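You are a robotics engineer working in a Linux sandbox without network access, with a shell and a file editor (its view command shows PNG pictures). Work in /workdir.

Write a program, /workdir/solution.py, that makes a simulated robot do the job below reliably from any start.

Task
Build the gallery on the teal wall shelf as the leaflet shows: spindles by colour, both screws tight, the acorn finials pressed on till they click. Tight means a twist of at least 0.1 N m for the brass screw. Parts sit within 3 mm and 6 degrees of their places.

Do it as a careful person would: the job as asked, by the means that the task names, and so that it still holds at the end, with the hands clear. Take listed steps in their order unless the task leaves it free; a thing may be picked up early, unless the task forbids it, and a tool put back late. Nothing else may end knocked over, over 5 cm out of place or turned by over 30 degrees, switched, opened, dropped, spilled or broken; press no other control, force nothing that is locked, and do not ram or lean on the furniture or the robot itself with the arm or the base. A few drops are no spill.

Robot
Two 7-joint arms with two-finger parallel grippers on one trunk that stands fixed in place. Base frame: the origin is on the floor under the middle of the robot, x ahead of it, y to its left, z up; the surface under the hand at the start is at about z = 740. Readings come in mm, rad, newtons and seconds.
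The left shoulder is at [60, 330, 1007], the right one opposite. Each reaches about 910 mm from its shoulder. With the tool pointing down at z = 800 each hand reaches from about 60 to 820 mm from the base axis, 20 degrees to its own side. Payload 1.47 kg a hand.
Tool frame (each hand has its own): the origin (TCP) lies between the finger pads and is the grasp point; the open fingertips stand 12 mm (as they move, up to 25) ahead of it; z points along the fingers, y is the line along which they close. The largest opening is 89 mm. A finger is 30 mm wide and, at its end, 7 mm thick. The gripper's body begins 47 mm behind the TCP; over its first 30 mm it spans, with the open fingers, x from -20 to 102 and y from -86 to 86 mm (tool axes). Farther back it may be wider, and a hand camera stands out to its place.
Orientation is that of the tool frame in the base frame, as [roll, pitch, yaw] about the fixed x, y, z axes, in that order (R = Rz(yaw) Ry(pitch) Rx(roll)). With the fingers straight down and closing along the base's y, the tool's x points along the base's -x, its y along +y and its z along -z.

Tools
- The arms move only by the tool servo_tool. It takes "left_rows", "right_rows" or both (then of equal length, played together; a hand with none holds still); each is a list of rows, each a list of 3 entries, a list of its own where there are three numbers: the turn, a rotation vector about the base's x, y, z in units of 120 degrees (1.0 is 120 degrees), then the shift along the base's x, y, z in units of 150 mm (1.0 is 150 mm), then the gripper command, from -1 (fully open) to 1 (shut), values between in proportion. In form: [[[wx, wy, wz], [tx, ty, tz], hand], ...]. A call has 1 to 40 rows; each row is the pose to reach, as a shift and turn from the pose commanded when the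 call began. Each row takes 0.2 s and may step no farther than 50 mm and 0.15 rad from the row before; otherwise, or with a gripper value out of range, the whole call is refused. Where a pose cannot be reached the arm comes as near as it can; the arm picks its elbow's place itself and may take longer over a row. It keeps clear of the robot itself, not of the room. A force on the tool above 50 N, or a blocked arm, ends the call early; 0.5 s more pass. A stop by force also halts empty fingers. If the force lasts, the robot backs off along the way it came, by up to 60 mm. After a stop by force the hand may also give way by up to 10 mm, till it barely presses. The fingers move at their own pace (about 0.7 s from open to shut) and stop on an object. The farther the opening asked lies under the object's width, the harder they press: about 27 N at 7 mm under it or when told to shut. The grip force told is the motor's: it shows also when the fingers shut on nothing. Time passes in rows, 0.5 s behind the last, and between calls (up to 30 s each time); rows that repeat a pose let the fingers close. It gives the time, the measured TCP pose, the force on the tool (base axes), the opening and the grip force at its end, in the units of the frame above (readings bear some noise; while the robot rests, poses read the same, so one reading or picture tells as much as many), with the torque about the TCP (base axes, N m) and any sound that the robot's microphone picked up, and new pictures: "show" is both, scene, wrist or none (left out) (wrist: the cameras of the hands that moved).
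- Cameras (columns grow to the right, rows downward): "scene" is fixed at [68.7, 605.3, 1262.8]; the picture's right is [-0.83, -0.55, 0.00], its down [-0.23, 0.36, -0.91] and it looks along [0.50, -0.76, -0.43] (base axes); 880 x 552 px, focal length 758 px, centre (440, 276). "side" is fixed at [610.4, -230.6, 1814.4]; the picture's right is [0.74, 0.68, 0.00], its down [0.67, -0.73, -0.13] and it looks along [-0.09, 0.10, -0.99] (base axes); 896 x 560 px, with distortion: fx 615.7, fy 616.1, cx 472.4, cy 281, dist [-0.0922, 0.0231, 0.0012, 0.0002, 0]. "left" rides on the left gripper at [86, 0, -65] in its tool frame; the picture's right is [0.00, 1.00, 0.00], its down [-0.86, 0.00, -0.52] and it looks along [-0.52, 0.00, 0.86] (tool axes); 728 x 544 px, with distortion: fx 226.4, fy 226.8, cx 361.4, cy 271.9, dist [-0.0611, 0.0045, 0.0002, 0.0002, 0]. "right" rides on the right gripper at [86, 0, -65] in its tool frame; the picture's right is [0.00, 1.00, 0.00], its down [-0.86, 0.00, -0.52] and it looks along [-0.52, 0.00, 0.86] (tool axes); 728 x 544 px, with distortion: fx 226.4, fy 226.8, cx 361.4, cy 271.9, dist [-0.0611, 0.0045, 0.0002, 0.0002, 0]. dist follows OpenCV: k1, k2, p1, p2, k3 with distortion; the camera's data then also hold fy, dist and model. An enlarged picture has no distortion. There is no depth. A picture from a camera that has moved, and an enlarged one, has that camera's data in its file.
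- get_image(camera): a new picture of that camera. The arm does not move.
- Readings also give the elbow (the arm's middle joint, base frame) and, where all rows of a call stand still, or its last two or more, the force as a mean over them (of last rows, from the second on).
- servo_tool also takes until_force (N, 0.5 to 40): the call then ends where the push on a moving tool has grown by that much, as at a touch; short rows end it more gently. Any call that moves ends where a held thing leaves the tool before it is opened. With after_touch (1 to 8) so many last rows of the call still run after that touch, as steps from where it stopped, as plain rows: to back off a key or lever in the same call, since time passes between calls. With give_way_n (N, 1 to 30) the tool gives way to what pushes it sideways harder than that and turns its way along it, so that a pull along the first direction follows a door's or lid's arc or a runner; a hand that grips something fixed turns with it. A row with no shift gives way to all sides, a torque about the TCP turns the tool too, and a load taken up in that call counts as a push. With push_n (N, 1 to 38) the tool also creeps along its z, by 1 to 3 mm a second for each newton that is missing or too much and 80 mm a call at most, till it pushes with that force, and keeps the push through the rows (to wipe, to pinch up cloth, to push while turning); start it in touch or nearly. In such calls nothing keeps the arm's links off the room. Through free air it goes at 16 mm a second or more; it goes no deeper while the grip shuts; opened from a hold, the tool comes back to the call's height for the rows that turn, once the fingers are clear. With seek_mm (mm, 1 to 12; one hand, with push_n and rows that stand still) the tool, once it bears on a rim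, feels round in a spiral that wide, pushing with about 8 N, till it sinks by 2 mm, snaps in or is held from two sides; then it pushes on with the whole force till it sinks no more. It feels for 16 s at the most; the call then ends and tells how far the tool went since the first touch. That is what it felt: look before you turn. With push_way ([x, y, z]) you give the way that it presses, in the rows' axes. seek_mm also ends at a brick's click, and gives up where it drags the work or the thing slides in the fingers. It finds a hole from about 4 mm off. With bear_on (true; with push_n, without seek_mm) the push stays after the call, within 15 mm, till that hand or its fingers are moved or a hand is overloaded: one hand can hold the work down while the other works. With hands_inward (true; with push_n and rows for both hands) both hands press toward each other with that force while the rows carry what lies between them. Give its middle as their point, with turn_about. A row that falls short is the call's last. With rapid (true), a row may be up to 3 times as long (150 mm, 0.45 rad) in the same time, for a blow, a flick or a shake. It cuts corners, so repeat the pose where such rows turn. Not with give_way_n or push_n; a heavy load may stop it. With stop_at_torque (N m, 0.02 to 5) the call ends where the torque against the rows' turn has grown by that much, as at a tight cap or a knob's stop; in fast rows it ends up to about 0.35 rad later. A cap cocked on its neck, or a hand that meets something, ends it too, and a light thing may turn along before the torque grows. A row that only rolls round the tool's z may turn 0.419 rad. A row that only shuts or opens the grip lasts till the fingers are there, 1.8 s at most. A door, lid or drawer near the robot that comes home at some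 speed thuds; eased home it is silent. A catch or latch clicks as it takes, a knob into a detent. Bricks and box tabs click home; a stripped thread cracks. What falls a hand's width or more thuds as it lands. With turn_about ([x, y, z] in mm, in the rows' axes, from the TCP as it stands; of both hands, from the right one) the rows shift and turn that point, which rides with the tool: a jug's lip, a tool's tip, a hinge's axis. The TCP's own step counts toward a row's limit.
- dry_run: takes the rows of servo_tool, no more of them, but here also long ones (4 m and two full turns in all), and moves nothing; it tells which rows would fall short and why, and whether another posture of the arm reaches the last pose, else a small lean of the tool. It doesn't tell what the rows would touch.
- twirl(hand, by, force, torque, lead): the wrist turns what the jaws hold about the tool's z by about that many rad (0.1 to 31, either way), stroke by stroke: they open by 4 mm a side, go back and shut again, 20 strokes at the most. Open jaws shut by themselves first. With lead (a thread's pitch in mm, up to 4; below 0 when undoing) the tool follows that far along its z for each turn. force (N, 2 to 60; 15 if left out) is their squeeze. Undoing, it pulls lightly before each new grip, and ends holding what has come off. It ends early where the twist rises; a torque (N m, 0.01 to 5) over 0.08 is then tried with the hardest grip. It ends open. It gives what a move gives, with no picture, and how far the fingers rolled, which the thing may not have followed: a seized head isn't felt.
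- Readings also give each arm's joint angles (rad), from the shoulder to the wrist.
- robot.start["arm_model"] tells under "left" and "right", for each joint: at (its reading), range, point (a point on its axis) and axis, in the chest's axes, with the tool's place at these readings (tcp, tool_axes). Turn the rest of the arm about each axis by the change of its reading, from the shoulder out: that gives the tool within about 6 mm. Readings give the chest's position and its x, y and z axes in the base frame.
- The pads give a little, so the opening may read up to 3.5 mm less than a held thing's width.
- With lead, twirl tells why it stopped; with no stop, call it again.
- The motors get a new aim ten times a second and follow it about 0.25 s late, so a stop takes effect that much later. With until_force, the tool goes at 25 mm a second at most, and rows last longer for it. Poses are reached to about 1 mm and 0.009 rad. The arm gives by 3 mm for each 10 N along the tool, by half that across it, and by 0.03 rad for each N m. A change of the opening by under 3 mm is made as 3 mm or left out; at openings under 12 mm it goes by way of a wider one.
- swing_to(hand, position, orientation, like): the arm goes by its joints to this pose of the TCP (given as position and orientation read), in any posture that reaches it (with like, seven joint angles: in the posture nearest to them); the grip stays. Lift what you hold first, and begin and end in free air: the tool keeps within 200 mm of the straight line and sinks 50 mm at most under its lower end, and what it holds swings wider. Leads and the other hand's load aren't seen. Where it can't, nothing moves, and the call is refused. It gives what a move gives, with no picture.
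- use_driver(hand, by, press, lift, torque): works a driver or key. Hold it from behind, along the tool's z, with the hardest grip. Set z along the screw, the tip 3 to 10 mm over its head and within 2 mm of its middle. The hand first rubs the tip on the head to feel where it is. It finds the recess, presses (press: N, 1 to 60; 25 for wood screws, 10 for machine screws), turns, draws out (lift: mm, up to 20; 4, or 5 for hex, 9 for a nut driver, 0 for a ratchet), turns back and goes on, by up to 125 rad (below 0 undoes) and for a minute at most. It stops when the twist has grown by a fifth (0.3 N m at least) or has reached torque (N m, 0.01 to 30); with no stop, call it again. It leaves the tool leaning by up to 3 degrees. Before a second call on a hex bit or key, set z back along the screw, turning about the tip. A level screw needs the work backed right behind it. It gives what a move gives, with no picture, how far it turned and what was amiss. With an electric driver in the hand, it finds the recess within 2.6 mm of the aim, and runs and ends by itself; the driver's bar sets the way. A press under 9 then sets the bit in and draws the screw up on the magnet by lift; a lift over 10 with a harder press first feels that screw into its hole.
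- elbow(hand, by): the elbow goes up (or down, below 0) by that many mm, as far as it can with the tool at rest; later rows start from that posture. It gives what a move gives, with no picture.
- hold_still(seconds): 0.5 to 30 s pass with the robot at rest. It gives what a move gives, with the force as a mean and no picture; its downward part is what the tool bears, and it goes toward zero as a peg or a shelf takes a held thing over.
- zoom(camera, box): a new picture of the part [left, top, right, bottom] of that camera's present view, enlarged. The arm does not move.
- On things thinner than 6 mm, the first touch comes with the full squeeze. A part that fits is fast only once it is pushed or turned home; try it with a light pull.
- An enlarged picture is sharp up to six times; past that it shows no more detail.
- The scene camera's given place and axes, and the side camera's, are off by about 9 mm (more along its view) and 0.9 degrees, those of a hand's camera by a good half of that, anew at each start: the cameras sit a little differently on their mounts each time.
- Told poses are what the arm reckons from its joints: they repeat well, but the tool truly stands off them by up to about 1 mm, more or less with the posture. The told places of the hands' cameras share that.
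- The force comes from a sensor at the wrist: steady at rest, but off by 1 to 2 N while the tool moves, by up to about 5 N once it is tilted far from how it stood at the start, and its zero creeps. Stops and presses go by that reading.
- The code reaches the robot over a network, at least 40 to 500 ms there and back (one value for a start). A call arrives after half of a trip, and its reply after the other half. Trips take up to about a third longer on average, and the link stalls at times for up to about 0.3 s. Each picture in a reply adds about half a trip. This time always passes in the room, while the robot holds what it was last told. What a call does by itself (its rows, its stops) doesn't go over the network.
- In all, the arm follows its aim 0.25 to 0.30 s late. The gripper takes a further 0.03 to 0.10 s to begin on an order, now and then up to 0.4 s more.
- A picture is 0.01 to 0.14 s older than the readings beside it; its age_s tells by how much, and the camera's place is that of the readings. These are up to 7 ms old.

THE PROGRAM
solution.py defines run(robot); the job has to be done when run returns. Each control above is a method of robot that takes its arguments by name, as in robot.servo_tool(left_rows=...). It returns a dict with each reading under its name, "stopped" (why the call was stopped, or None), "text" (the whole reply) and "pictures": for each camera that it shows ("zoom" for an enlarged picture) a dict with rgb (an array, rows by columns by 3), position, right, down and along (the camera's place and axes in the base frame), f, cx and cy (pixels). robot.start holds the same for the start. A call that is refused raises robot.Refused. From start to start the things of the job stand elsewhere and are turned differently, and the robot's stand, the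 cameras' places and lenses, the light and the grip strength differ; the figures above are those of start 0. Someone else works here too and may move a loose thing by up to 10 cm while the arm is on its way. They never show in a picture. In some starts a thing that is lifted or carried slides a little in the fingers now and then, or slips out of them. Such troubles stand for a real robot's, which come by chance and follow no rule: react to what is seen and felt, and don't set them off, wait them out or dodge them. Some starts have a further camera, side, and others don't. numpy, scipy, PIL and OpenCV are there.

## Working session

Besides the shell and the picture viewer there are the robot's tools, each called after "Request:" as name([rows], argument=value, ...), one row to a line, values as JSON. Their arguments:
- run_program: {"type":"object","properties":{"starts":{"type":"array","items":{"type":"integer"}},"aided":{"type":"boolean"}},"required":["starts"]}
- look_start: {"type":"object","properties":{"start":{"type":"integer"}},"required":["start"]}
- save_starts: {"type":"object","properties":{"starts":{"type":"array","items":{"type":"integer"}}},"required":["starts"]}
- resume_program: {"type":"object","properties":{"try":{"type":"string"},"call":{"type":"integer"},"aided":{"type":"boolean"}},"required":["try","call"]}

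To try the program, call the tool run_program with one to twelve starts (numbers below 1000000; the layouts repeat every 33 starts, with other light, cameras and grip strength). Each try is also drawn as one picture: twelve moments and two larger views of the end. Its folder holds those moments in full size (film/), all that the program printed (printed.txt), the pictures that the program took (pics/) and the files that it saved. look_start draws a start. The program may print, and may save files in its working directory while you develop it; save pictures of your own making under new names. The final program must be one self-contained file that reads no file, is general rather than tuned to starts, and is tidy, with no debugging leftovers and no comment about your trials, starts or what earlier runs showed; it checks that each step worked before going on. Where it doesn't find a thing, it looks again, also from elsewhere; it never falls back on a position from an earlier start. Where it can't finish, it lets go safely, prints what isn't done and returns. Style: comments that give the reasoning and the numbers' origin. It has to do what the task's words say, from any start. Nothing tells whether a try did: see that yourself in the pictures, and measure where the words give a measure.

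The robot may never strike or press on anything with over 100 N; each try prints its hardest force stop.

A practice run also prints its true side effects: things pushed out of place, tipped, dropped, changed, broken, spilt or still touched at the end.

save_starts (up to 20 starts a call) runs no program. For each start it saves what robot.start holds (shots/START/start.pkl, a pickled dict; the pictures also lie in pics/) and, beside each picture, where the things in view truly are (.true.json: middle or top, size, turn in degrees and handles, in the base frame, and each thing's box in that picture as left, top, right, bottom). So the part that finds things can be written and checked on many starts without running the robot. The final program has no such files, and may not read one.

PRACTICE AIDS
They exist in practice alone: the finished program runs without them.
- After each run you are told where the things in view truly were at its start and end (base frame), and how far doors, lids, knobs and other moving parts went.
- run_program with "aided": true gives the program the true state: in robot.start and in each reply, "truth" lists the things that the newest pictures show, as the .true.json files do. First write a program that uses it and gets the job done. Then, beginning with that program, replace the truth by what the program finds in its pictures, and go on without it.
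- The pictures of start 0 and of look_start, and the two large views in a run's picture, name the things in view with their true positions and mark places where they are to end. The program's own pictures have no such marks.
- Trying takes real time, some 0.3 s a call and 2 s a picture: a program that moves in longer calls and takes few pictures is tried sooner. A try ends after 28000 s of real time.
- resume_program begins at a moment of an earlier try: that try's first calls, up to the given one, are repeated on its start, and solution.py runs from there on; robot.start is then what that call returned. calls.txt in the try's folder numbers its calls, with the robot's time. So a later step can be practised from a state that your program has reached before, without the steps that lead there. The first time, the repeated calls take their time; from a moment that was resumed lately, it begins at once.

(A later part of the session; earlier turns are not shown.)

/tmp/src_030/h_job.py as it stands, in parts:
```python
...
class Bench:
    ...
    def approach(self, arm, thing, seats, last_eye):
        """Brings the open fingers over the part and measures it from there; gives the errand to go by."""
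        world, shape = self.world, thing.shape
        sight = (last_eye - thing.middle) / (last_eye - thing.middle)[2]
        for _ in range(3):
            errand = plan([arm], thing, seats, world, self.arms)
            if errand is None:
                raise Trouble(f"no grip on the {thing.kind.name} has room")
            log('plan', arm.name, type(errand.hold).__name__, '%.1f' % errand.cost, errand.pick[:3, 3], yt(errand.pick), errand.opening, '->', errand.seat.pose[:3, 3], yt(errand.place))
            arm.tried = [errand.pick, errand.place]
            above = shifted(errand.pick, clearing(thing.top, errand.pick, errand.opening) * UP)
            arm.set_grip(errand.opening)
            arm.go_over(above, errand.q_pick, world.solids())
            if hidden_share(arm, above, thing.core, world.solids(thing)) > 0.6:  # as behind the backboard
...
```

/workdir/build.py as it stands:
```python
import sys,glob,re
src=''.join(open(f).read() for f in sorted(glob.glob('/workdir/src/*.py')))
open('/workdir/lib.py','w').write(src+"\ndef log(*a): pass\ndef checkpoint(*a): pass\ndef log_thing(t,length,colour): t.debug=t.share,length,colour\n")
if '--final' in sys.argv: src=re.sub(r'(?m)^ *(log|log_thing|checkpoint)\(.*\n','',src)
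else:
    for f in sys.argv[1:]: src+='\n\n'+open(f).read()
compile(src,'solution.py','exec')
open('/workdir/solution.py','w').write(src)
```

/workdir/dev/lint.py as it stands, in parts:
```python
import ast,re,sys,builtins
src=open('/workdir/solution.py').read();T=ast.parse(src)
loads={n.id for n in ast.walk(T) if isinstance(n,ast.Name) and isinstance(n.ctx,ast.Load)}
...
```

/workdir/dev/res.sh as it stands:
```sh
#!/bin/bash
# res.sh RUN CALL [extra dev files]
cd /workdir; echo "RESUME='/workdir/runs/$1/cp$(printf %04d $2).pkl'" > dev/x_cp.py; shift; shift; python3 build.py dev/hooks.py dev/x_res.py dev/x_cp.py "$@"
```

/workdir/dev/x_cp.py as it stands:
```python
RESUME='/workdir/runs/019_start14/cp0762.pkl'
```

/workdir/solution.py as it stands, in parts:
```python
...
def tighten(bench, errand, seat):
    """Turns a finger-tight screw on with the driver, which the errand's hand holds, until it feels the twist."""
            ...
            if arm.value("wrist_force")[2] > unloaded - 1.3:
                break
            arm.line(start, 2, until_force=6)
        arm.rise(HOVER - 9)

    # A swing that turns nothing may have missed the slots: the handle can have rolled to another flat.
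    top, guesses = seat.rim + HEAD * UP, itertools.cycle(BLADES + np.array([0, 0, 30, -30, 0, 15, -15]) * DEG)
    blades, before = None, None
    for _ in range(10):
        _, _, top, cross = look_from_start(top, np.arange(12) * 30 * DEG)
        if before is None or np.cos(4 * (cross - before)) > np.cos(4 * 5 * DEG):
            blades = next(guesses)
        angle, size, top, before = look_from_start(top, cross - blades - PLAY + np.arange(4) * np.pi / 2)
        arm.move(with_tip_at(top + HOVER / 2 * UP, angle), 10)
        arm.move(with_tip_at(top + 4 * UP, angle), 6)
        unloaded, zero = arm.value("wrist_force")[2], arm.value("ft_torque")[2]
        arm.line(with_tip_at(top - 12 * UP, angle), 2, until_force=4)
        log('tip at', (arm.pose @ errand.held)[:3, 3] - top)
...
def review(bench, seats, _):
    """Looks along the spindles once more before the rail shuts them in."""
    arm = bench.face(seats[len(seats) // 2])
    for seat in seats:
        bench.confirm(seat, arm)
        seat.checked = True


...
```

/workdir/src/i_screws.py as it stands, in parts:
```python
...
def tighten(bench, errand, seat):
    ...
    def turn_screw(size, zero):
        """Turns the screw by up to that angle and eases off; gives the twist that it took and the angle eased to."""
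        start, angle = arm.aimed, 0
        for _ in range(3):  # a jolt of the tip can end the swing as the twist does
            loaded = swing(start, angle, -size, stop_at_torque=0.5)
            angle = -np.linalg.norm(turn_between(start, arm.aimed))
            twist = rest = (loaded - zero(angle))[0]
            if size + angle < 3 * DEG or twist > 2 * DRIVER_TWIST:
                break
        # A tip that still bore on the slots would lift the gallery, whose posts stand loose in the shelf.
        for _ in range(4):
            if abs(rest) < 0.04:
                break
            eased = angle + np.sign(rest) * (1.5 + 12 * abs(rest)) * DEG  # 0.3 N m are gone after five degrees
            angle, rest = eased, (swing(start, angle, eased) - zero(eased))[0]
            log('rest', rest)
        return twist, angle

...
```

```bash
cd /workdir; cat dev/x_res.py; dev/res.sh 030_start84 662; sed -i 's/            if abs(rest) < 0.04:/            if True:/' solution.py; python3 - <<'EOF'
s=open('/workdir/solution.py').read()
s=s.replace("        for seat in seats:\n            tighten(bench, errand, seat)\n","        for seat in seats:\n            tighten(bench, errand, seat)\n        raise SystemExit\n")
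s=s.replace("    for _ in range(10):\n        _, _, top, cross = look_from_start","    for _ in range(3):\n        _, _, top, cross = look_from_start")
open('/workdir/solution.py','w').write(s)
EOF
grep -n "SystemExit" solution.py; cat src/h_job.py | sed -n 1,420p
```

```text
_run=run
def run(robot):
    job=restore(robot,RESUME)
    globals()['Bench']=lambda robot: job
    try: _run(robot)
    except Exception:
        import traceback;log('CRASH',traceback.format_exc());print(traceback.format_exc()[-600:])
2688:        raise SystemExit


# ---------------------------------------------------------------------------------------------
# Looking, taking and putting
# ---------------------------------------------------------------------------------------------

ALONG_X = np.array([-20, 0, 20, 160, 180, 200]) * DEG  # hand yaws that lay the picture's long side along the board
# The pushes in N that end a descent. The arm's lag adds some 10 N, and the fingers hold 20 N by friction.
PUSH = {POST: 10, FERRULE: 6, SPINDLE: 10, RAIL: 10, SCREW: 8, FINIAL: 5}
FINIAL_PRESS = 18  # N; a finial clicks at 13 to 15
SEATED = 1.5  # a part that stops short by more than this stands on the rim; the lowest rim is 3 mm high


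def tool_for(seat_pose, shape, held, tool):
    """The pose nearest to `tool` that has the held part at the seat."""
    part = tool @ held
    axis = np.cross(part[:3, 2], seat_pose[:3, 2])
    part = turned(part, unit(axis) * angle_between(part[:3, 2], seat_pose[:3, 2]), part[:3, 3])
    if shape.profile is None:
        period = 2 * np.pi / len(HOLDS[shape][0].faces)
        twist = azimuth((inverse(part) @ seat_pose)[:, 0])
        part = part @ frame(rz((twist + period / 2) % period - period / 2))
    return frame(part[:3, :3], seat_pose[:3, 3]) @ inverse(held)


def measure_held(errand, view, others=Solids()):
    """Measures how the part lies in the fingers, where its weight or a push may have slid or swung it.

    One picture cannot tell a shift along the line of sight, so once the part has been seen in the
    hand, any change is put down to a slide up or down.
    """
    tool, held = view.tool, errand.held
    down, first_down = (unit(-pose[2, :3] * (1, 0, 1)) for pose in (tool, errand.pick))
    ways = [down] + [first_down] * (not errand.measured and angle_between(down, first_down) > 0.3)
    spread = (0.25, 0.3, 1.5, 0.01, 0.03, 0.01) if errand.measured else (0.7, 0.4, 0.7, 0.01, 0.03, 0.01)
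    axes = tool[:3, :3] @ np.stack([np.cross(EY, down), EY, down], 1)
    grip = apply(held, np.mean(errand.hold.zone) * UP)
    for slides, swings, enough in ((range(-4, 11, 2), [0], 0.82), (range(-8, 27, 2), [0, -8, 8, -16, 16], 0.72)):
        guesses = [(0.06 * bool(slide or swing), tool @ shifted(turned(held, swing * DEG * EY, grip), slide * way))
                   for way, slide, swing in itertools.product(ways, slides, swings)]
        share, pose = best_fit(errand.thing.shape, guesses, view, spread, others, axes=axes)
        log('held', '%.2f' % share, apply(inverse(tool) @ pose, errand.thing.shape.middle) - apply(held, errand.thing.shape.middle), turn_between(held, inverse(tool) @ pose) / DEG)
        if share > enough:
            errand.held, errand.measured = inverse(tool) @ pose, True
            errand.arm.load = apply(errand.held, errand.thing.shape.points)
            return
    raise Trouble(f"the {errand.thing.kind.name} is not seen in the fingers")


def correct_depth(errand, miss):
    """A picture leaves open how far the part's foot is from the camera; a touch that came `miss` too high tells it."""
    sight = unit(errand.held[:3, 3] - errand.arm.camera[:3, 3])
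    drop = -errand.arm.pose[2, :3] @ sight
    if drop > 0.5:
        errand.held = shifted(errand.held, miss / drop * sight)


def feel_in(arm, goal, force, spots):
    """Lowers the tool to the goal; where its load lands on the rim, it tries again at the next of the spots.

    The fits are closer than the arm's repeatability of some 0.4 mm. Spot 0 is the goal itself, and
    the others wind outward from it like a sunflower's seeds. Gives how far short it ended.
    """
    for k in spots:
        aside = shifted(goal, 0.35 * np.sqrt(k) * rz(2.4 * k) @ EX)
        if k:
            arm.line(shifted(aside, (arm.pose[2, 3] - goal[2, 3] + 1.5) * UP))
        arm.line(shifted(aside, -(2 + 0.4 * force) * UP), 2, until_force=force)
        short = arm.pose[2, 3] - goal[2, 3]
        log('peck', k, arm.pose[:3, 3] - goal[:3, 3], arm.value('wrist_force'))
        if short < SEATED:
            break
    return short


class Bench:
    """The two arms and what they know of the place."""

    def __init__(self, robot):
        self.left, self.right = self.arms = [Arm(robot, "left"), Arm(robot, "right")]
        self.world, self.steps = None, []
        self.focus = np.array([560, -80, 770.0])  # the place last worked at
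        self.shelf_in_doubt = False
        self.homes = {}  # where the things that are not built in were first taken from

    # ----- looking

    def survey(self, arm, solids):
        """Four pictures from above that cover this arm's half of the board and the table around it."""
        views = []
        for x, y in ((-110, 70), (90, 70), (90, 340), (-110, 340)):
            centre = apply(self.world.shelf, (x, arm.side * y, -SHELF_HEIGHT))
            arm.look_from_above(centre, 340, solids, yaws=ALONG_X)
            views.append(arm.look_at(centre, 175))
        arm.park(solids)
        return views

    def get_ready(self, setbacks):
        """Finds the shelf, calibrates both hands on it and takes stock. Each new try starts from another place."""
        ground = unknown_ground()
        middle = np.array([520, -80, 770.0]) + 90 * bool(setbacks) * rz(2.4 * len(setbacks)) @ EX
        self.left.park(ground)
        self.right.look_from_above(middle, 370, ground, yaws=ALONG_X)
        shelf = find_shelf(self.right.look_at(middle + 40 * EX, 420))
        self.world = world = World(calibrate(self.right, shelf))
        views = self.survey(self.right, ground)
        self.left.mount.offset = self.left.mount.offset + world.shelf[:3, 3] - calibrate(self.left, world.shelf)[:3, 3]
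        views += self.survey(self.left, ground)
        world.find_board(views)
        world.find_long(RAILS, views, world.shelf[:3, 3], 400)
        world.find_long(DRIVERS, views, world.shelf[:3, 3], 400)
        world.find_long(LEAFLETS, views, apply(world.shelf, (330, 0, 0)), 200)
        for thing in world.find_small(views):  # each gets a close look before it is gripped
            if thing.merit > LIKELY / 2 and world.lacks(thing.kind) and world.has_room_for(thing):
                world.things.append(thing)
        self.steps = leaflet_steps(world.shelf)

    def make_way_for(self, arm):
        (self.left if arm is self.right else self.right).park(self.world.solids())

    def arm_for(self, point):
        arm = min(self.arms, key=lambda arm: np.linalg.norm(arm.shoulder - point))
        self.make_way_for(arm)
        return arm

    def look_about(self, place, height, effort=6):
        """Takes in what lies about that place."""
        arm = self.arm_for(place)
        arm.look_from_above(place, height, self.world.solids())
        view = arm.look_at(place, 0.55 * height)
        self.world.observe(view, arm.look_at, effort)
        return view

    def search(self, kind, height):
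        """Looks the table over patch by patch, the nearest first, for one more small part or for a long one."""
        world, views, known = self.world, [], len(self.world.loose(kind))
        patches = [apply(world.shelf, (x, y, -SHELF_HEIGHT)) for x in (-160, 0, 170) for y in range(-450, 451, 180)]
        for patch in [self.focus] + sorted(patches, key=lambda patch: np.linalg.norm(patch - self.focus)):
            with contextlib.suppress(Trouble):
                views.append(self.look_about(np.r_[patch[:2], world.board_top], height, 12 * (kind in SMALL_KINDS)))
                if kind in LONG_KINDS:
                    world.find_long(kind, views, world.shelf[:3, 3], 400)
            log('search', kind.name, patch, len(world.loose(kind)))
            if len(world.loose(kind)) > known if kind in SMALL_KINDS else any(it.sure for it in world.loose(kind)):
                return

    def inspect(self, errand):
        """Looks at the errand's part from above, where it may have been moved; gives it and the camera's place."""
        arm, world, kind, place = errand.arm, self.world, errand.thing.kind, errand.thing.middle
        arm.look_from_above(place, 210, world.solids(), near=errand.q_pick)
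        view = arm.look_at(place, NUDGE + 0.7 * kind.shape.radius * (kind in LONG_KINDS))
        world.observe(view, arm.look_at, 4)
        if kind in LONG_KINDS:
            world.find_long(kind, [view], place, NUDGE)
        thing = min(world.loose(kind), key=lambda other: np.linalg.norm(other.middle - place), default=None)
        if thing is not None and np.linalg.norm(thing.middle - place) < 30:
            thing.set_aside = errand.thing.set_aside
            if kind in SMALL_KINDS:
                world.things.remove(thing)
                thing = world.second_look(thing, arm.look_at(thing.middle, kind.shape.radius + 10), [kind])
                world.things += [thing] if thing else []
            if thing is not None:
                log('inspect', thing.kind.name, thing.middle, thing.pose[:3, 2], np.array(thing.debug), 'moved', thing.middle - place)
                return thing, view.eye
        raise Trouble(f"the {kind.name} is not where it was")

    def follow_shelf(self):
        """Measures the shelf anew. It stands loose on its mat, and takes along what is built on it."""
        world, middle = self.world, apply(self.world.shelf, SHELF.middle * (1, 1, 0))
        arm = self.arm_for(middle)
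        arm.look_from_above(middle, 270, world.solids())
        view = arm.look_at(middle, 230)
        built = [thing for thing in world.things if thing.seat is not None]
        whole = Group([(SHELF, world.shelf)] + [(thing.shape, thing.pose) for thing in built])

        def fitted(move):
            for reach in (4, 2):
                move = fit(whole, move, [view], (5, 5, 0.01, 1e-4, 1e-4, 0.03), reach, pivot=apply(move, middle))
            return agreement(whole, move, [view], tolerance=0.6)[0], move

        # Once the rail is on, it hides much of the shelf and is the better mark.
        shape, pose = next(((thing.shape, thing.pose) for thing in built if thing.kind is RAILS), (SHELF, world.shelf))
        guesses = [turned(pose, twist * UP, middle) for twist in np.arange(-20, 20.1, 1) * DEG]
        found = Plan([view], pose[:3, 3], 330, 1.5).search(shape, guesses, NUDGE, pieces=200)
        share, move = max(map(fitted, [np.eye(4)] + [it @ inverse(pose) for _, it in found[:3]]), key=rating)
        log('shelf', share, apply(move, middle) - middle, turn_between(np.eye(4), move) / DEG)
        if share < 0.7:
            raise Trouble("the shelf is not seen")
        if furthest_move(SHELF, world.shelf, move @ world.shelf) > 2.5:  # less may be the arm's own error
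            for holder in built + sum(self.steps, []):
                holder.pose = move @ holder.pose
            world.shelf = move @ world.shelf

    def measure_seat(self, view, seat, hiding=Solids()):
        """The seat's pose as this picture shows it, from the shelf and from what the part will touch there."""
        built = [(t.shape, t.pose) for t in self.world.things if t.seat is not None and t is not seat.thing]
        points = apply(seat.pose, seat.kind.shape.points)
        built.append((SHELF, self.world.shelf))
        touched = [shape.solids.moved(pose).distance(points).min() < 2 for shape, pose in built]
        others = sum((shape.solids.moved(pose) for (shape, pose), it in zip(built, touched) if not it), hiding)
        group, spread = Group(list(itertools.compress(built, touched))), (1.5, 1.5, 0.3, 0.002, 0.002, 0.004)
        guesses = [(0, np.eye(4))] + [(0.15, frame(origin=way)) for way in circle(4.5, 6)]
        _, error = best_fit(group, guesses, view, spread, others, reach=3.5, pivot=seat.rim)
        error = fit(group, error, [view], spread, 1.5, others=others, pivot=seat.rim)
        if seat.kind is SCREWS:  # its hole is in the rail, which has play on the posts
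            group = Group([part for part in built if part[0] is RAIL])
            error = fit(group, error, [view], spread, 1.5, others=hiding, pivot=apply(error, seat.rim))
        share, length = agreement(group, error, [view], others)
        log('seat', np.array([share, length]), apply(error, seat.rim) - seat.rim, turn_between(np.eye(4), error) * 1e3)
        self.shelf_in_doubt |= share < 0.45 or np.linalg.norm(apply(error, seat.rim) - seat.rim) > 4
        if share < 0.45 or length < 25:
            raise Trouble(f"the place of a {seat.kind.name} is not seen")
        return error @ seat.pose

    def sight(self, seat, view):
        """The pose in which the picture shows the seat's part at or near its place, or None."""
        shape, others = seat.kind.shape, self.world.solids(seat.thing).near(seat.rim, 200)
        try:
            seen = self.measure_seat(view, seat, shape.solids.grown(0.5).moved(seat.pose))
        except Trouble:
            return None
        guesses = [(0.05 * way.any(), shifted(seen, way)) for way in (0 * UP, *circle(2, 4), 2 * UP, 4 * UP, 7 * UP)]
        others = others.moved(seen @ inverse(seat.pose))
        share, pose = best_fit(shape, guesses, view, (0.7, 0.7, 1, 0.03, 0.03, 0.03), others)
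        log('SEATED?', seat.kind.name, '%.2f' % share, apply(pose, shape.middle) - apply(seen, shape.middle), turn_between(seen, pose) / DEG)
        return seat.pose @ inverse(seen) @ pose if share > 0.7 else None

    def face(self, seat):
        """Brings a camera in front of the seat and a little above, where nothing hides it; gives that arm."""
        arm, solids = self.arm_for(seat.rim), self.world.solids()
        for distance in (170, 220):
            eye = seat.rim + distance * self.world.shelf[:3, :3] @ unit(np.array([-1, 0, 0.8]))
            pose, q = arm.lookout(eye, seat.rim, solids)
            if pose is not None:
                arm.travel(pose, q, solids)
                return arm
        raise Trouble(f"no camera gets a sight of the {seat.kind.name}")

    def look_into(self, seat, arm):
        """The pose of the seat's part, or None. What the first picture has against it, a second must bear out."""
        points = np.vstack([apply(seat.pose, seat.kind.shape.core), seat.rim + circle(35, 8)])
        pose = self.sight(seat, arm.look(points))
        return pose if seat.has(pose) else self.sight(seat, self.face(seat).look(points))

    def vacate(self, seat, pose):
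        """The seat's part counts as loose again, at that pose if it was seen."""
        thing, seat.thing, seat.checked, self.focus = seat.thing, None, False, seat.rim
        thing.seat, thing.askew, thing.pose = None, True, thing.pose if pose is None else pose
        self.look_about(seat.rim, 220)
        raise Trouble(f"the {seat.kind.name} is not in its seat")

    def confirm(self, seat, arm):
        pose = self.look_into(seat, arm)
        if not seat.has(pose):
            self.vacate(seat, pose)

    # ----- taking a part

    def choose(self, seats, setbacks):
        """The handiest errand for one of the seats. What lies where there have been setbacks comes last."""
        def wanted():
            return [thing for kind in kinds for thing in world.loose(kind)]

        def cheapest(things, seats):
            errands = [plan(self.arms, thing, [seat for seat in seats if seat.kind is thing.kind], world, self.arms)
                       for thing in things]
            return min(filter(None, errands), default=None, key=lambda errand: errand.cost - 3 * errand.thing.set_aside
                       + 4 * sum(np.linalg.norm(errand.thing.middle - place) < 15 for place in setbacks))

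        world, kinds = self.world, list(dict.fromkeys(seat.kind for seat in seats))
        errand = cheapest(wanted(), seats)
        if errand is None:  # what is known may not lie quite as thought, and there may be more
            for thing in wanted():
                self.look_about(thing.middle, 200)
            for kind in [kind for kind in kinds if world.lacks(kind) or kind in LONG_KINDS][:1]:
                self.search(kind, (300 if kind in LONG_KINDS else 220) + 40 * (len(setbacks) % 3))
            errand = cheapest(wanted(), seats)
        if errand is None:  # a neighbour may be in the fingers' way
            errand = cheapest([other for kind in (FERRULES, SCREWS, FINIALS) for other in world.loose(kind) if any(
                0 < thing.solids.distance(other.middle[None])[0] < 45 for thing in wanted())], [])
        if errand is None:
            raise NoGrip(f"no {kinds[0].name} is found that can be gripped")
        return errand

    def approach(self, arm, thing, seats, last_eye):
        """Brings the open fingers over the part and measures it from there; gives the errand to go by."""
        world, shape = self.world, thing.shape
        sight = (last_eye - thing.middle) / (last_eye - thing.middle)[2]
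        for _ in range(3):
            errand = plan([arm], thing, seats, world, self.arms)
            if errand is None:
                raise Trouble(f"no grip on the {thing.kind.name} has room")
            log('plan', arm.name, type(errand.hold).__name__, '%.1f' % errand.cost, errand.pick[:3, 3], yt(errand.pick), errand.opening, '->', errand.seat.pose[:3, 3], yt(errand.place))
            arm.tried = [errand.pick, errand.place]
            above = shifted(errand.pick, clearing(thing.top, errand.pick, errand.opening) * UP)
            arm.set_grip(errand.opening)
            arm.go_over(above, errand.q_pick, world.solids())
            if hidden_share(arm, above, thing.core, world.solids(thing)) > 0.6:  # as behind the backboard
                return errand
            view, before = arm.look_at(thing.middle, shape.radius + 10), thing.pose
            # From above it is hard to tell whether a thing at the board's edge is on the board or beside it.
            at_edge = abs(world.beyond_board(thing.middle)) < shape.radius + 5
            foot = apply(before, shape.points)[:, 2].min()
            guesses = [(0.01 * abs(lift), shifted(before, lift * sight))
                       for lift in np.linspace(-1, 1, 5) * BOARD_THICKNESS
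                       if not lift or at_edge and world.table - 1.5 < foot + lift < world.board_top + 1.5]
            spread = world.spread(thing) if thing.kind in LONG_KINDS else (2, 2, 0.4, 0.04, 0.04, 0.1)
            others = world.solids(thing).near(thing.middle, 150)
            share, pose = best_fit(shape, guesses, view, spread, others, tolerance=0.45, reach=2.5)
            log('approach', apply(pose, shape.middle), pose[:3, 2], share, furthest_move(shape, before, pose))
            if share < 0.5:
                raise Trouble(f"the {thing.kind.name} is not under the fingers")
            thing.pose = pose
            if furthest_move(shape, before, pose) < 2:
                break
        errand.pick = shifted(errand.pick, (thing.middle - apply(before, shape.middle)) * (1, 1, 0))
        return errand

    def pick(self, errand):
        """Shuts the fingers on the part and notes how it lies in them."""
        arm, thing, above = errand.arm, errand.thing, errand.arm.aimed
        if arm.line(errand.pick, 8, until_force=4):
            if arm.pose[2, 3] - errand.pick[2, 3] > 2.5:
                arm.move(above)
                raise Trouble(f"the fingers met something at the {thing.kind.name}")
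            arm.rise(0.7)
        arm.set_grip(0)
        if abs(arm.opening - errand.hold.width) > 3.5:  # the pads give by that much at the most
            arm.set_grip(errand.opening)
            arm.move(above)
            raise Trouble(f"the fingers did not get the {thing.kind.name}")
        held = inverse(arm.pose) @ thing.pose
        if (errand.place @ held)[:3, 2] @ errand.seat.pose[:3, 2] < 0 and thing.shape is FERRULE:  # either end up
            held = held @ frame(ry(np.pi), FERRULE_HEIGHT * UP)
        log('picked', held[:3, 3], held[:3, 2], arm.value('wrist_force'))
        errand.pick, errand.held = arm.pose, errand.hold.squared(thing.shape, held)
        arm.load, thing.pose, thing.askew = apply(errand.held, thing.shape.points), arm.pose @ errand.held, False
        if thing.kind is DRIVERS:
            self.homes.setdefault(DRIVERS, thing.pose)
        self.world.things.remove(thing)

    @contextlib.contextmanager
    def holding(self, seats, setbacks):
        """Takes up a part for one of the seats, if need be after setting it or a neighbour aside.

        If it is still in the hand afterwards, it goes back.
        """
        for _ in range(4):
            errand = self.choose(seats, setbacks)
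            self.focus = errand.thing.middle
            self.make_way_for(errand.arm)
            thing, eye = self.inspect(errand)
            errand = self.approach(errand.arm, thing, [seat for seat in seats if seat.kind is thing.kind], eye)
            self.pick(errand)
            try:
                errand.arm.rise(40, 10)
                if errand.seat in seats:
                    yield errand
                    return
                self.set_aside(errand)
            finally:
                if errand.held is not None:
                    self.put_back(errand)
        raise Trouble(f"no grip takes a {seats[0].kind.name} to its place")

    # ----- putting it down

    def let_go(self, errand, pose):
        arm, thing = errand.arm, errand.thing
        arm.load, errand.held, thing.pose = np.zeros((0, 3)), None, pose
        self.world.things.append(thing)
        arm.set_grip(errand.hold.width + 2 * SLACK)
        arm.rise(max(clearing(thing.top, arm.pose, arm.opening), 15))

    def put_back(self, errand):
        """Takes the part back to where it came from or, if it has slipped out, looks where it fell."""
        arm, thing = errand.arm, errand.thing
        with contextlib.suppress(Trouble):
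            arm.rise(30)
        for home in (self.homes.get(thing.kind, thing.pose), thing.pose, None):
            with contextlib.suppress(Trouble):
                if len(arm.load):
                    goal = shifted(arm.aimed, (self.world.table - apply(arm.aimed, arm.load)[:, 2].min()) * UP)
                    if home is not None:  # with no way back, it is set down right here
                        goal = tool_for(home, thing.shape, errand.held, errand.pick)
                        arm.go_over(shifted(goal, 40 * UP), errand.q_pick, self.world.solids())
                    short = feel_in(arm, goal, 3, range(8 if thing.shape is SPINDLE else 1))  # the rack has holes too
                    if short < 25 or home is None:
                        return self.let_go(errand, arm.pose @ errand.held)
        if errand.held is not None:
            self.focus, arm.load = np.r_[arm.pose[:2, 3], self.world.board_top], np.zeros((0, 3))
            arm.set_grip(FULL_OPENING / 2)
            self.look_about(self.focus, 260)

    def set_aside(self, errand):
        arm = errand.arm
        arm.go_over(shifted(errand.place, 25 * UP), errand.q_place, self.world.solids())
        arm.line(shifted(errand.place, -1 * UP), 5, until_force=3)
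        errand.thing.set_aside = True
        self.let_go(errand, arm.pose @ errand.held)

    def goal_for(self, errand, seen):
        """The tool's pose that has the part at the seat as seen, unless that takes the arm down onto the board."""
        arm = errand.arm
        goal = tool_for(seen, errand.thing.shape, errand.held, arm.aimed)
        q = arm.follow(arm.aimed, goal, arm.joints)
        if q is not None and arm.link_room(q, self.world.solids()) < -3:
            raise Trouble(f"the {errand.thing.kind.name} has swung too far in the fingers")
        return goal

    def line_up(self, errand, seen):
        """Measures part and seat in one picture, so that the arm's error drops out; gives the seat's pose."""
        arm, seat, shape = errand.arm, errand.seat, errand.thing.shape
        hover = seat.hover - 40 * self.world.shelf[:3, 0] * (shape is RAIL)  # right over its seat, the rail hides it
        for _ in range(3):
            arm.move(shifted(self.goal_for(errand, seen), hover), 10)
            view = arm.look(np.vstack([apply(arm.pose @ errand.held, shape.points), seat.rim + circle(45, 8)]))
            measure_held(errand, view)
            part = view.tool @ errand.held
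            seen = self.measure_seat(view, seat, shape.solids.grown(0.5).moved(part))
```

```bash
cd /workdir; sed -i 's/raise SystemExit/raise KeyError/' solution.py
```

```text
(no output)
```

Request:
resume_program(try="030_start84", call=662, aided=true)

```text
start 84: the program ran to its end; ended at 1309 s after 95 calls; force stops 0; side effects: none; picture: runs/031_start84/film.png
truly, at the start (base frame, mm): china ferrule middle [629.0, -344.0, 756.0], turned 151.0 degrees; blue spindle middle [615.0, 167.0, 796.0], turned -90.0 degrees; china ferrule middle [535.0, -205.0, 756.0], turned 89.0 degrees; orange spindle middle [685.0, 197.0, 796.0], turned -90.0 degrees; china ferrule middle [529.0, -152.0, 756.0], turned 101.0 degrees; yellow spindle middle [615.0, 222.0, 796.0], turned -90.0 degrees; china ferrule middle [655.0, -480.0, 756.0], turned 26.0 degrees; orange spindle middle [615.0, 112.0, 796.0], turned -90.0 degrees; china ferrule middle [638.0, -407.0, 756.0], turned -93.0 degrees; blue spindle middle [685.0, 142.0, 796.0], turned -90.0 degrees; oak gallery rail middle [618.0, -145.0, 757.0], turned 88.0 degrees; square post middle [580.0, 170.0, 791.0], turned -5.0 degrees; square post middle [790.0, 68.0, 791.0], turned -155.0 degrees; brass screw middle [755.0, -374.0, 753.0], turned -109.0 degrees; acorn finial middle [696.0, -565.0, 750.0], turned 111.0 degrees; brass screw middle [755.0, -417.0, 753.0], turned 8.0 degrees
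truly, at the end (base frame, mm): china ferrule middle [708.0, -82.0, 773.0], turned -71.0 degrees; blue spindle middle [706.0, -214.0, 800.0], turned 150.0 degrees; china ferrule middle [707.0, -126.0, 773.0], turned -107.0 degrees; orange spindle middle [708.0, -82.0, 800.0], turned -104.0 degrees; china ferrule middle [707.0, -170.0, 773.0], turned 163.0 degrees; yellow spindle middle [707.0, -126.0, 800.0], turned -150.0 degrees; china ferrule middle [708.0, -38.0, 773.0], turned 129.0 degrees; orange spindle middle [707.0, -170.0, 800.0], turned -102.0 degrees; china ferrule middle [707.0, -214.0, 773.0], turned -39.0 degrees; blue spindle middle [708.0, -38.0, 800.0], turned -150.0 degrees; oak gallery rail middle [707.0, -126.0, 847.0], turned 89.0 degrees; square post middle [709.0, 9.0, 796.0], turned -3.0 degrees; square post middle [706.0, -261.0, 796.0], turned 177.0 degrees; brass screw middle [706.0, -261.0, 845.0], turned 138.0 degrees; acorn finial middle [696.0, -565.0, 750.0], turned 111.0 degrees; brass screw middle [709.0, 9.0, 845.0], turned 94.0 degrees
Not done: put on the finials; press the finials till they click.
Traceback (most recent call last):
  File "solution.py", line 2858, in run
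    try: _run(robot)
         ~~~~^^^^^^^
  File "solution.py", line 2780, in run
    build(bench)
    ~~~~~^^^^^^^
  File "solution.py", line 2768, in build
    do(bench, seats, setbacks)
    ~~^^^^^^^^^^^^^^^^^^^^^^^^
  File "solution.py", line 2688, in use_driver
    raise KeyError
KeyError
```

```bash
cd /workdir; grep -aE "twist|TWIST|rest|drawn out|tip at|CROSS|TROUBLE" runs/031_start84/log.txt | cut -c1-170
```

```text
[685 1174.6] CROSS -24.362680266723427 [('sq', 796, 177), ('br', 845, 144)]
[694 1183.4] CROSS -11.668138885490107 [('sq', 796, 177), ('br', 845, 144)]
[697 1190.6] twist -40 [ 0.02 -0.1  -0.21] [-1.2  0.9 -1.3] None
[699 1196.3] twist 0 [-0.03 -0.06 -0.15] [-1.   0.8 -0.9] None
[701 1199.4] tip at [-0.07  0.52 -1.9 ]
[704 1205.8] twist -40 [ 0.09 -0.2  -0.05] [-0.9  1.1  3.5] None
[706 1206.9] TWIST 0.15999999999999998 [('sq', 796, 177), ('br', 845, 138)]
[709 1217.6] drawn out 0.10000000000000009
[719 1229.8] CROSS 18.602112983366503 [('sq', 796, -3), ('br', 845, 118)]
[731 1247.8] CROSS 15.425111467308655 [('sq', 796, -3), ('br', 845, 118)]
[734 1255.2] twist -40 [-0.01 -0.06 -0.07] [-1.1  0.5 -1. ] None
[736 1260.7] twist 0 [ 0.   -0.08 -0.17] [-0.9  0.8 -1.1] None
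[738 1263.8] tip at [ 0.48  0.84 -2.76]
[741 1271.9] twist -40 [ 0.02 -0.24  0.27] [-0.8  0.5  3.5] None
[743 1273.0] TWIST 0.3400000000000001 [('sq', 796, -3), ('br', 845, 94)]
[746 1283.8] drawn out -0.10000000000000009
```

```bash
cd /workdir; dev/res.sh 030_start84 662
```

```text
(no output)
```

Request:
resume_program(try="030_start84", call=662)

```text
start 84: the program ran to its end; ended at 1422 s after 149 calls; force stops 0; side effects: none; picture: runs/032_start84/film.png
truly, at the start (base frame, mm): china ferrule middle [629.0, -344.0, 756.0], turned 151.0 degrees; blue spindle middle [615.0, 167.0, 796.0], turned -90.0 degrees; china ferrule middle [535.0, -205.0, 756.0], turned 89.0 degrees; orange spindle middle [685.0, 197.0, 796.0], turned -90.0 degrees; china ferrule middle [529.0, -152.0, 756.0], turned 101.0 degrees; yellow spindle middle [615.0, 222.0, 796.0], turned -90.0 degrees; china ferrule middle [655.0, -480.0, 756.0], turned 26.0 degrees; orange spindle middle [615.0, 112.0, 796.0], turned -90.0 degrees; china ferrule middle [638.0, -407.0, 756.0], turned -93.0 degrees; blue spindle middle [685.0, 142.0, 796.0], turned -90.0 degrees; oak gallery rail middle [618.0, -145.0, 757.0], turned 88.0 degrees; square post middle [580.0, 170.0, 791.0], turned -5.0 degrees; square post middle [790.0, 68.0, 791.0], turned -155.0 degrees; brass screw middle [755.0, -374.0, 753.0], turned -109.0 degrees; acorn finial middle [696.0, -565.0, 750.0], turned 111.0 degrees; brass screw middle [755.0, -417.0, 753.0], turned 8.0 degrees
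truly, at the end (base frame, mm): china ferrule middle [708.0, -82.0, 773.0], turned -71.0 degrees; blue spindle middle [707.0, -214.0, 800.0], turned 150.0 degrees; china ferrule middle [707.0, -126.0, 773.0], turned -107.0 degrees; orange spindle middle [708.0, -82.0, 800.0], turned -104.0 degrees; china ferrule middle [707.0, -170.0, 773.0], turned 163.0 degrees; yellow spindle middle [708.0, -126.0, 800.0], turned -150.0 degrees; china ferrule middle [709.0, -38.0, 773.0], turned 129.0 degrees; orange spindle middle [707.0, -170.0, 800.0], turned -102.0 degrees; china ferrule middle [707.0, -214.0, 773.0], turned -39.0 degrees; blue spindle middle [709.0, -38.0, 800.0], turned -150.0 degrees; oak gallery rail middle [708.0, -126.0, 847.0], turned 89.0 degrees; square post middle [709.0, 9.0, 796.0], turned -3.0 degrees; square post middle [706.0, -261.0, 796.0], turned 177.0 degrees; brass screw middle [706.0, -261.0, 845.0], turned 140.0 degrees; acorn finial middle [709.0, 9.0, 870.0], turned 56.0 degrees; brass screw middle [709.0, 9.0, 845.0], turned 96.0 degrees
The gallery is built.
```

```bash
cd /workdir; grep -aE "twist|TWIST|rest|drawn out|tip at|CROSS|TROUBLE" runs/032_start84/log.txt | cut -c1-170; cat dev/t_83.py; cat src/g_plan.py | sed -n 1,140p
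```

```text
[683 1174.5] CROSS -21.749961235159656 
[690 1183.3] CROSS -21.730785431893917 
[693 1192.2] twist -40 [-0.02 -0.05 -0.2 ] [-1.1  1.  -0.9] None
[695 1197.8] twist 0 [ 0.   -0.05 -0.1 ] [-0.7  0.7 -1. ] None
[697 1200.9] tip at [-0.09 -0.24 -1.73]
[700 1207.4] twist -40 [ 0.07 -0.07  0.03] [-1.   0.7  4.1] None
[702 1210.6] twist -36 [ 0.14 -0.14 -0.21] [-1.5  0.8  3.8] None
[702 1210.6] rest -0.020649999999999974
[702 1210.6] TWIST 0.23 
[705 1221.0] drawn out -0.28935
[713 1230.1] CROSS 19.03344342388847 
[723 1246.6] CROSS 12.086074533907365 
[726 1254.8] twist -40 [-0.01 -0.05 -0.07] [-1.1  0.6 -0.8] None
[728 1260.4] twist 0 [-0.01 -0.05 -0.17] [-1.   0.7 -0.9] None
[730 1263.3] tip at [-0.19  0.69 -1.99]
[733 1271.3] twist -40 [ 0.07 -0.21  0.27] [-0.7  0.7  3.5] None
[735 1274.4] twist -34 [ 0.08 -0.24 -0.11] [-0.6  1.3  3.4] None
[735 1274.4] rest -0.026049999999999962
[735 1274.4] TWIST 0.3400000000000001 
[738 1284.6] drawn out -0.3860499999999999
from cpw import *
from ld import *
import time,lib
lib.log=lambda *a: print(*a)
w,arms,steps=bench_at('030_start83',663)
print([(t.middle,t.askew) for t in w.loose(DRIVERS)])
ims=[]
for ns in ([129],[130],[130,131],[130,131,132,133]):
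    vs=[load('030_start83',n) for n in ns]
    w.things=[t for t in w.things if t.kind is not DRIVERS]
    t=time.time()
    w.find_long(DRIVERS,vs,w.shelf[:3,3],400)
    for d in w.loose(DRIVERS): print(ns,d.middle,d.pose[:3,3],d.pose[:3,2],d.askew,'%.2f %.0f %.1f'%(d.share,d.length,d.merit),'%.1f s'%(time.time()-t), w.fixed.distance(apply(d.pose,d.shape.points)).min())
    if w.loose(DRIVERS): ims.append(draw(vs[0],[(DRIVER,d.pose)]))
cv2.imwrite('../pics/m.png',np.hstack(ims[:2])[...,::-1])


# ---------------------------------------------------------------------------------------------
# Choosing hand and grip
# ---------------------------------------------------------------------------------------------

class Hold:
    """A grip across a part's axis: `width` lies between the pads along the stretch `zone` of that axis.

    `faces` lists in degrees the turns about the axis that give the same grip; a turned part has any.
    `leans` lists the angles between the fingers and the axis, if only some will do, and `depth` says
    how far within the pads' edges the axis has to get; twice that is as good as can be.
    """

    def __init__(self, width, zone, faces=None, price=0.0, leans=None, depth=2.5):
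        self.width, self.zone, self.price, self.only_leans, self.depth = width, zone, price, leans, depth
        self.faces = None if faces is None else np.array(faces) * DEG

    def leans(self, pose):
        """The leans that are worth trying on a part at this pose; one of them has the fingers straight down."""
        plumb = round(angle_between(pose[:3, 2], UP) / DEG)
        return np.unique(self.only_leans or (-30, -15, 0, 15, 30, 45, 60, 68, 75, 90, 105, plumb)) * DEG

    def bases(self, shape, pose):
        """The frames from which `grips` count, one for each way round that the part can be taken."""
        level = np.arctan2(pose[2, 1], pose[2, 0] + 1e-3)
        # When the part lies, only a narrow range of spins is of use, so they are tried more closely.
        step = 15 if abs(pose[2, 2]) > 0.9 else 3.75 if shape is DRIVER else 7.5
        spins = level + np.arange(0, 360, step) * DEG if self.faces is None else self.faces
        return [pose @ frame(rz(spin)) for spin in spins]

    def squared(self, shape, held):
        """The part's pose in the tool frame once the pads have centred it and laid it flat against them."""
        centre = apply(held, np.mean(self.zone) * UP)
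        across = unit(held[1, :3] * (1, 1, 0)) if self.faces is None else np.round(held[1, :3])
        across = held[:3, :3] @ across
        held = turned(held, unit(np.cross(across, EY)) * angle_between(across, EY), centre)
        return shifted(held, -centre[1] * EY)

    @functools.lru_cache(None)
    def grips(self, lean):
        """The costs and tool poses of the grips with the fingers at this lean to the axis, cheapest first."""
        axes, tip = tool_axes(0, lean), finger_tip(self.width)
        across, along = (v.ravel() for v in np.meshgrid(np.arange(-18, 18.1, 1.5), np.arange(-8, 24.1, 0.75)))
        poses = np.tile(frame(axes), (len(across), 1, 1))
        poses[:, :3, 3] = np.mean(self.zone) * UP - np.stack([across, 0 * across, tip - along], 1) @ axes.T
        x, _, z = ((np.linspace(*self.zone, 12)[:, None] * UP - poses[:, None, :3, 3]) @ axes).T
        depth = np.minimum(FINGER_HALF_WIDTH - np.abs(x), np.minimum(tip - z, z - tip + PAD_LENGTH))
        # The part should lie well inside the pads, but not so deep that the hand is in its way.
        shallow = 1 - np.clip(depth / (2 * self.depth), 0, 1).mean(0)
        costs = self.price + 3 * shallow + 0.015 * np.abs(across) + 0.01 * np.abs(along - 14)
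        firm = np.flatnonzero(((depth > min(self.depth, 2)).mean(0) > 0.1) & (depth.max(0) > self.depth))
        firm = firm[costs[firm].argsort()]
        return costs[firm], poses[firm]


class EndHold(Hold):
    """A grip on both ends of a lying part, for where a wall leaves no room at its side."""

    def bases(self, shape, pose):
        yaws = azimuth(pose[:3, 2]) + np.array([0.5, -0.5]) * np.pi
        return [frame(rz(yaw), apply(pose, shape.middle)) for yaw in yaws if abs(pose[2, 2]) < 0.2]

    def squared(self, shape, held):
        return shifted(held, -apply(held, shape.middle)[1] * EY)


# The first hold of each part is the one in which it is built in; the others only serve to move it.
HOLDS = {
    POST: [Hold(22, (58, 85), faces=(0, 90, 180, 270)), Hold(22, (20, 80), faces=(0, 90, 180, 270))],
    FERRULE: [Hold(22, (0, FERRULE_HEIGHT)), EndHold(FERRULE_HEIGHT, (-4, 8), price=2)],
    SPINDLE: [Hold(18, (44, 52))],
    RAIL: [Hold(24, (0, RAIL_HEIGHT), faces=(90, 270), leans=(30, 38))],  # only so does the camera see an end
    SCREW: [Hold(10.8, (SHANK, 26)), EndHold(SCREW_LENGTH, (0, 1.5), price=2),
            Hold(7.5, (8, 26), price=10, depth=1.5)],  # a last resort: the pads' corners on shank or head
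    FINIAL: [Hold(21.2, (0, 8.7)), EndHold(29, (-3, 0), price=1)],
    DRIVER: [Hold(33, (145, 165), leans=(68, 75), depth=4.5)]}  # the palm must not hide its tip
# The tilts in degrees at which each can be put down. A ferrule let go at under 57 tips onto its face.
LAID_DOWN = {POST: [90], FERRULE: [0, 35, 90], SPINDLE: [90], RAIL: [0], SCREW: [83], FINIAL: [0, 95], DRIVER: []}
SLACK = 4.0  # a side, when the fingers let go


class Seat:
    """A part's place. `entry` is how far over its end position its foot meets the rim; a bare spot has none."""

    def __init__(self, kind, pose, entry=0.0, gap=16.0):
        self.kind, self.pose, self.entry = kind, pose, entry
        self.hover = (entry + gap) * UP  # from where the camera sees foot and rim apart
        # The screw heads and spindle tops that finials and rail go over are narrower than the grip.
        self.floor = apply(pose, kind.shape.points)[:, 2].min() + entry * (kind not in (FINIALS, RAILS))
        self.thing = None
        self.fast = False  # whether its screw is tight or its finial has clicked
        self.checked = False  # whether its part was still seen in place once its neighbours were in

    @property
    def rim(self):
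        return self.pose[:3, 3] + self.entry * UP

    def has(self, pose):
        """Whether a part at this pose is in place. The task allows 3 mm and 6 degrees; one that is
        too high by nearly that much is caught on the rim. A loose screw sinks the rest as it is turned."""
        if pose is None:
            return False
        shift = apply(pose, self.kind.shape.middle) - apply(self.pose, self.kind.shape.middle)
        if self.kind is SCREWS and self.entry < SHANK:
            shift[2] /= 3
        return shift[2] < 1.8 and np.linalg.norm(shift) < 3 and angle_between(pose[:3, 2], UP) < 5 * DEG


class Errand:
    """One part's way: the hand, the tool's poses and postures at both ends, and the opening to come with."""

    def __init__(self, arm, thing, hold, cost, pick, place):
        self.arm, self.thing, self.hold, self.cost = arm, thing, hold, cost
        self.pick, self.q_pick, self.opening = pick
        self.seat, self.place, self.q_place = place
        self.held = None  # the part's pose in the tool frame, while the hand has it
        self.measured = False  # whether that has been seen, and not just reckoned


def furthest_move(shape, a, b):
    """How far the part's outline lies apart at two poses; a turned part may spin."""
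    points = shape.points * ((1, 1, 1) if shape.profile is None else (0, 0, 1))
    return float(np.linalg.norm(apply(a, points) - apply(b, points), axis=1).max())


def widened(solids, margin):
    """Grown sideways only, since the fingers have to come close to what a thing rests on."""
    level = np.sqrt(1 - np.minimum(solids.poses[:, 2, :3] ** 2, 1))
    return Solids(solids.poses, solids.halves + margin * level, solids.drums)


def ways_to_hold(arm, hold, shape, poses, lean, skew, near=None):
    """The bases of the part at these poses that the arm reaches, each with its cost and its pose's index."""
    found = []
    for index, pose in enumerate(poses):
        for base in hold.bases(shape, pose):
            tool = base @ hold.grips(lean)[1][0]
            # The fingers must close nearly level and not point up, and the camera must not be slung under them.
            if abs(tool[2, 1]) < skew and tool[2, 2] < 0.3 and tool[2, 0] > -0.72:
```

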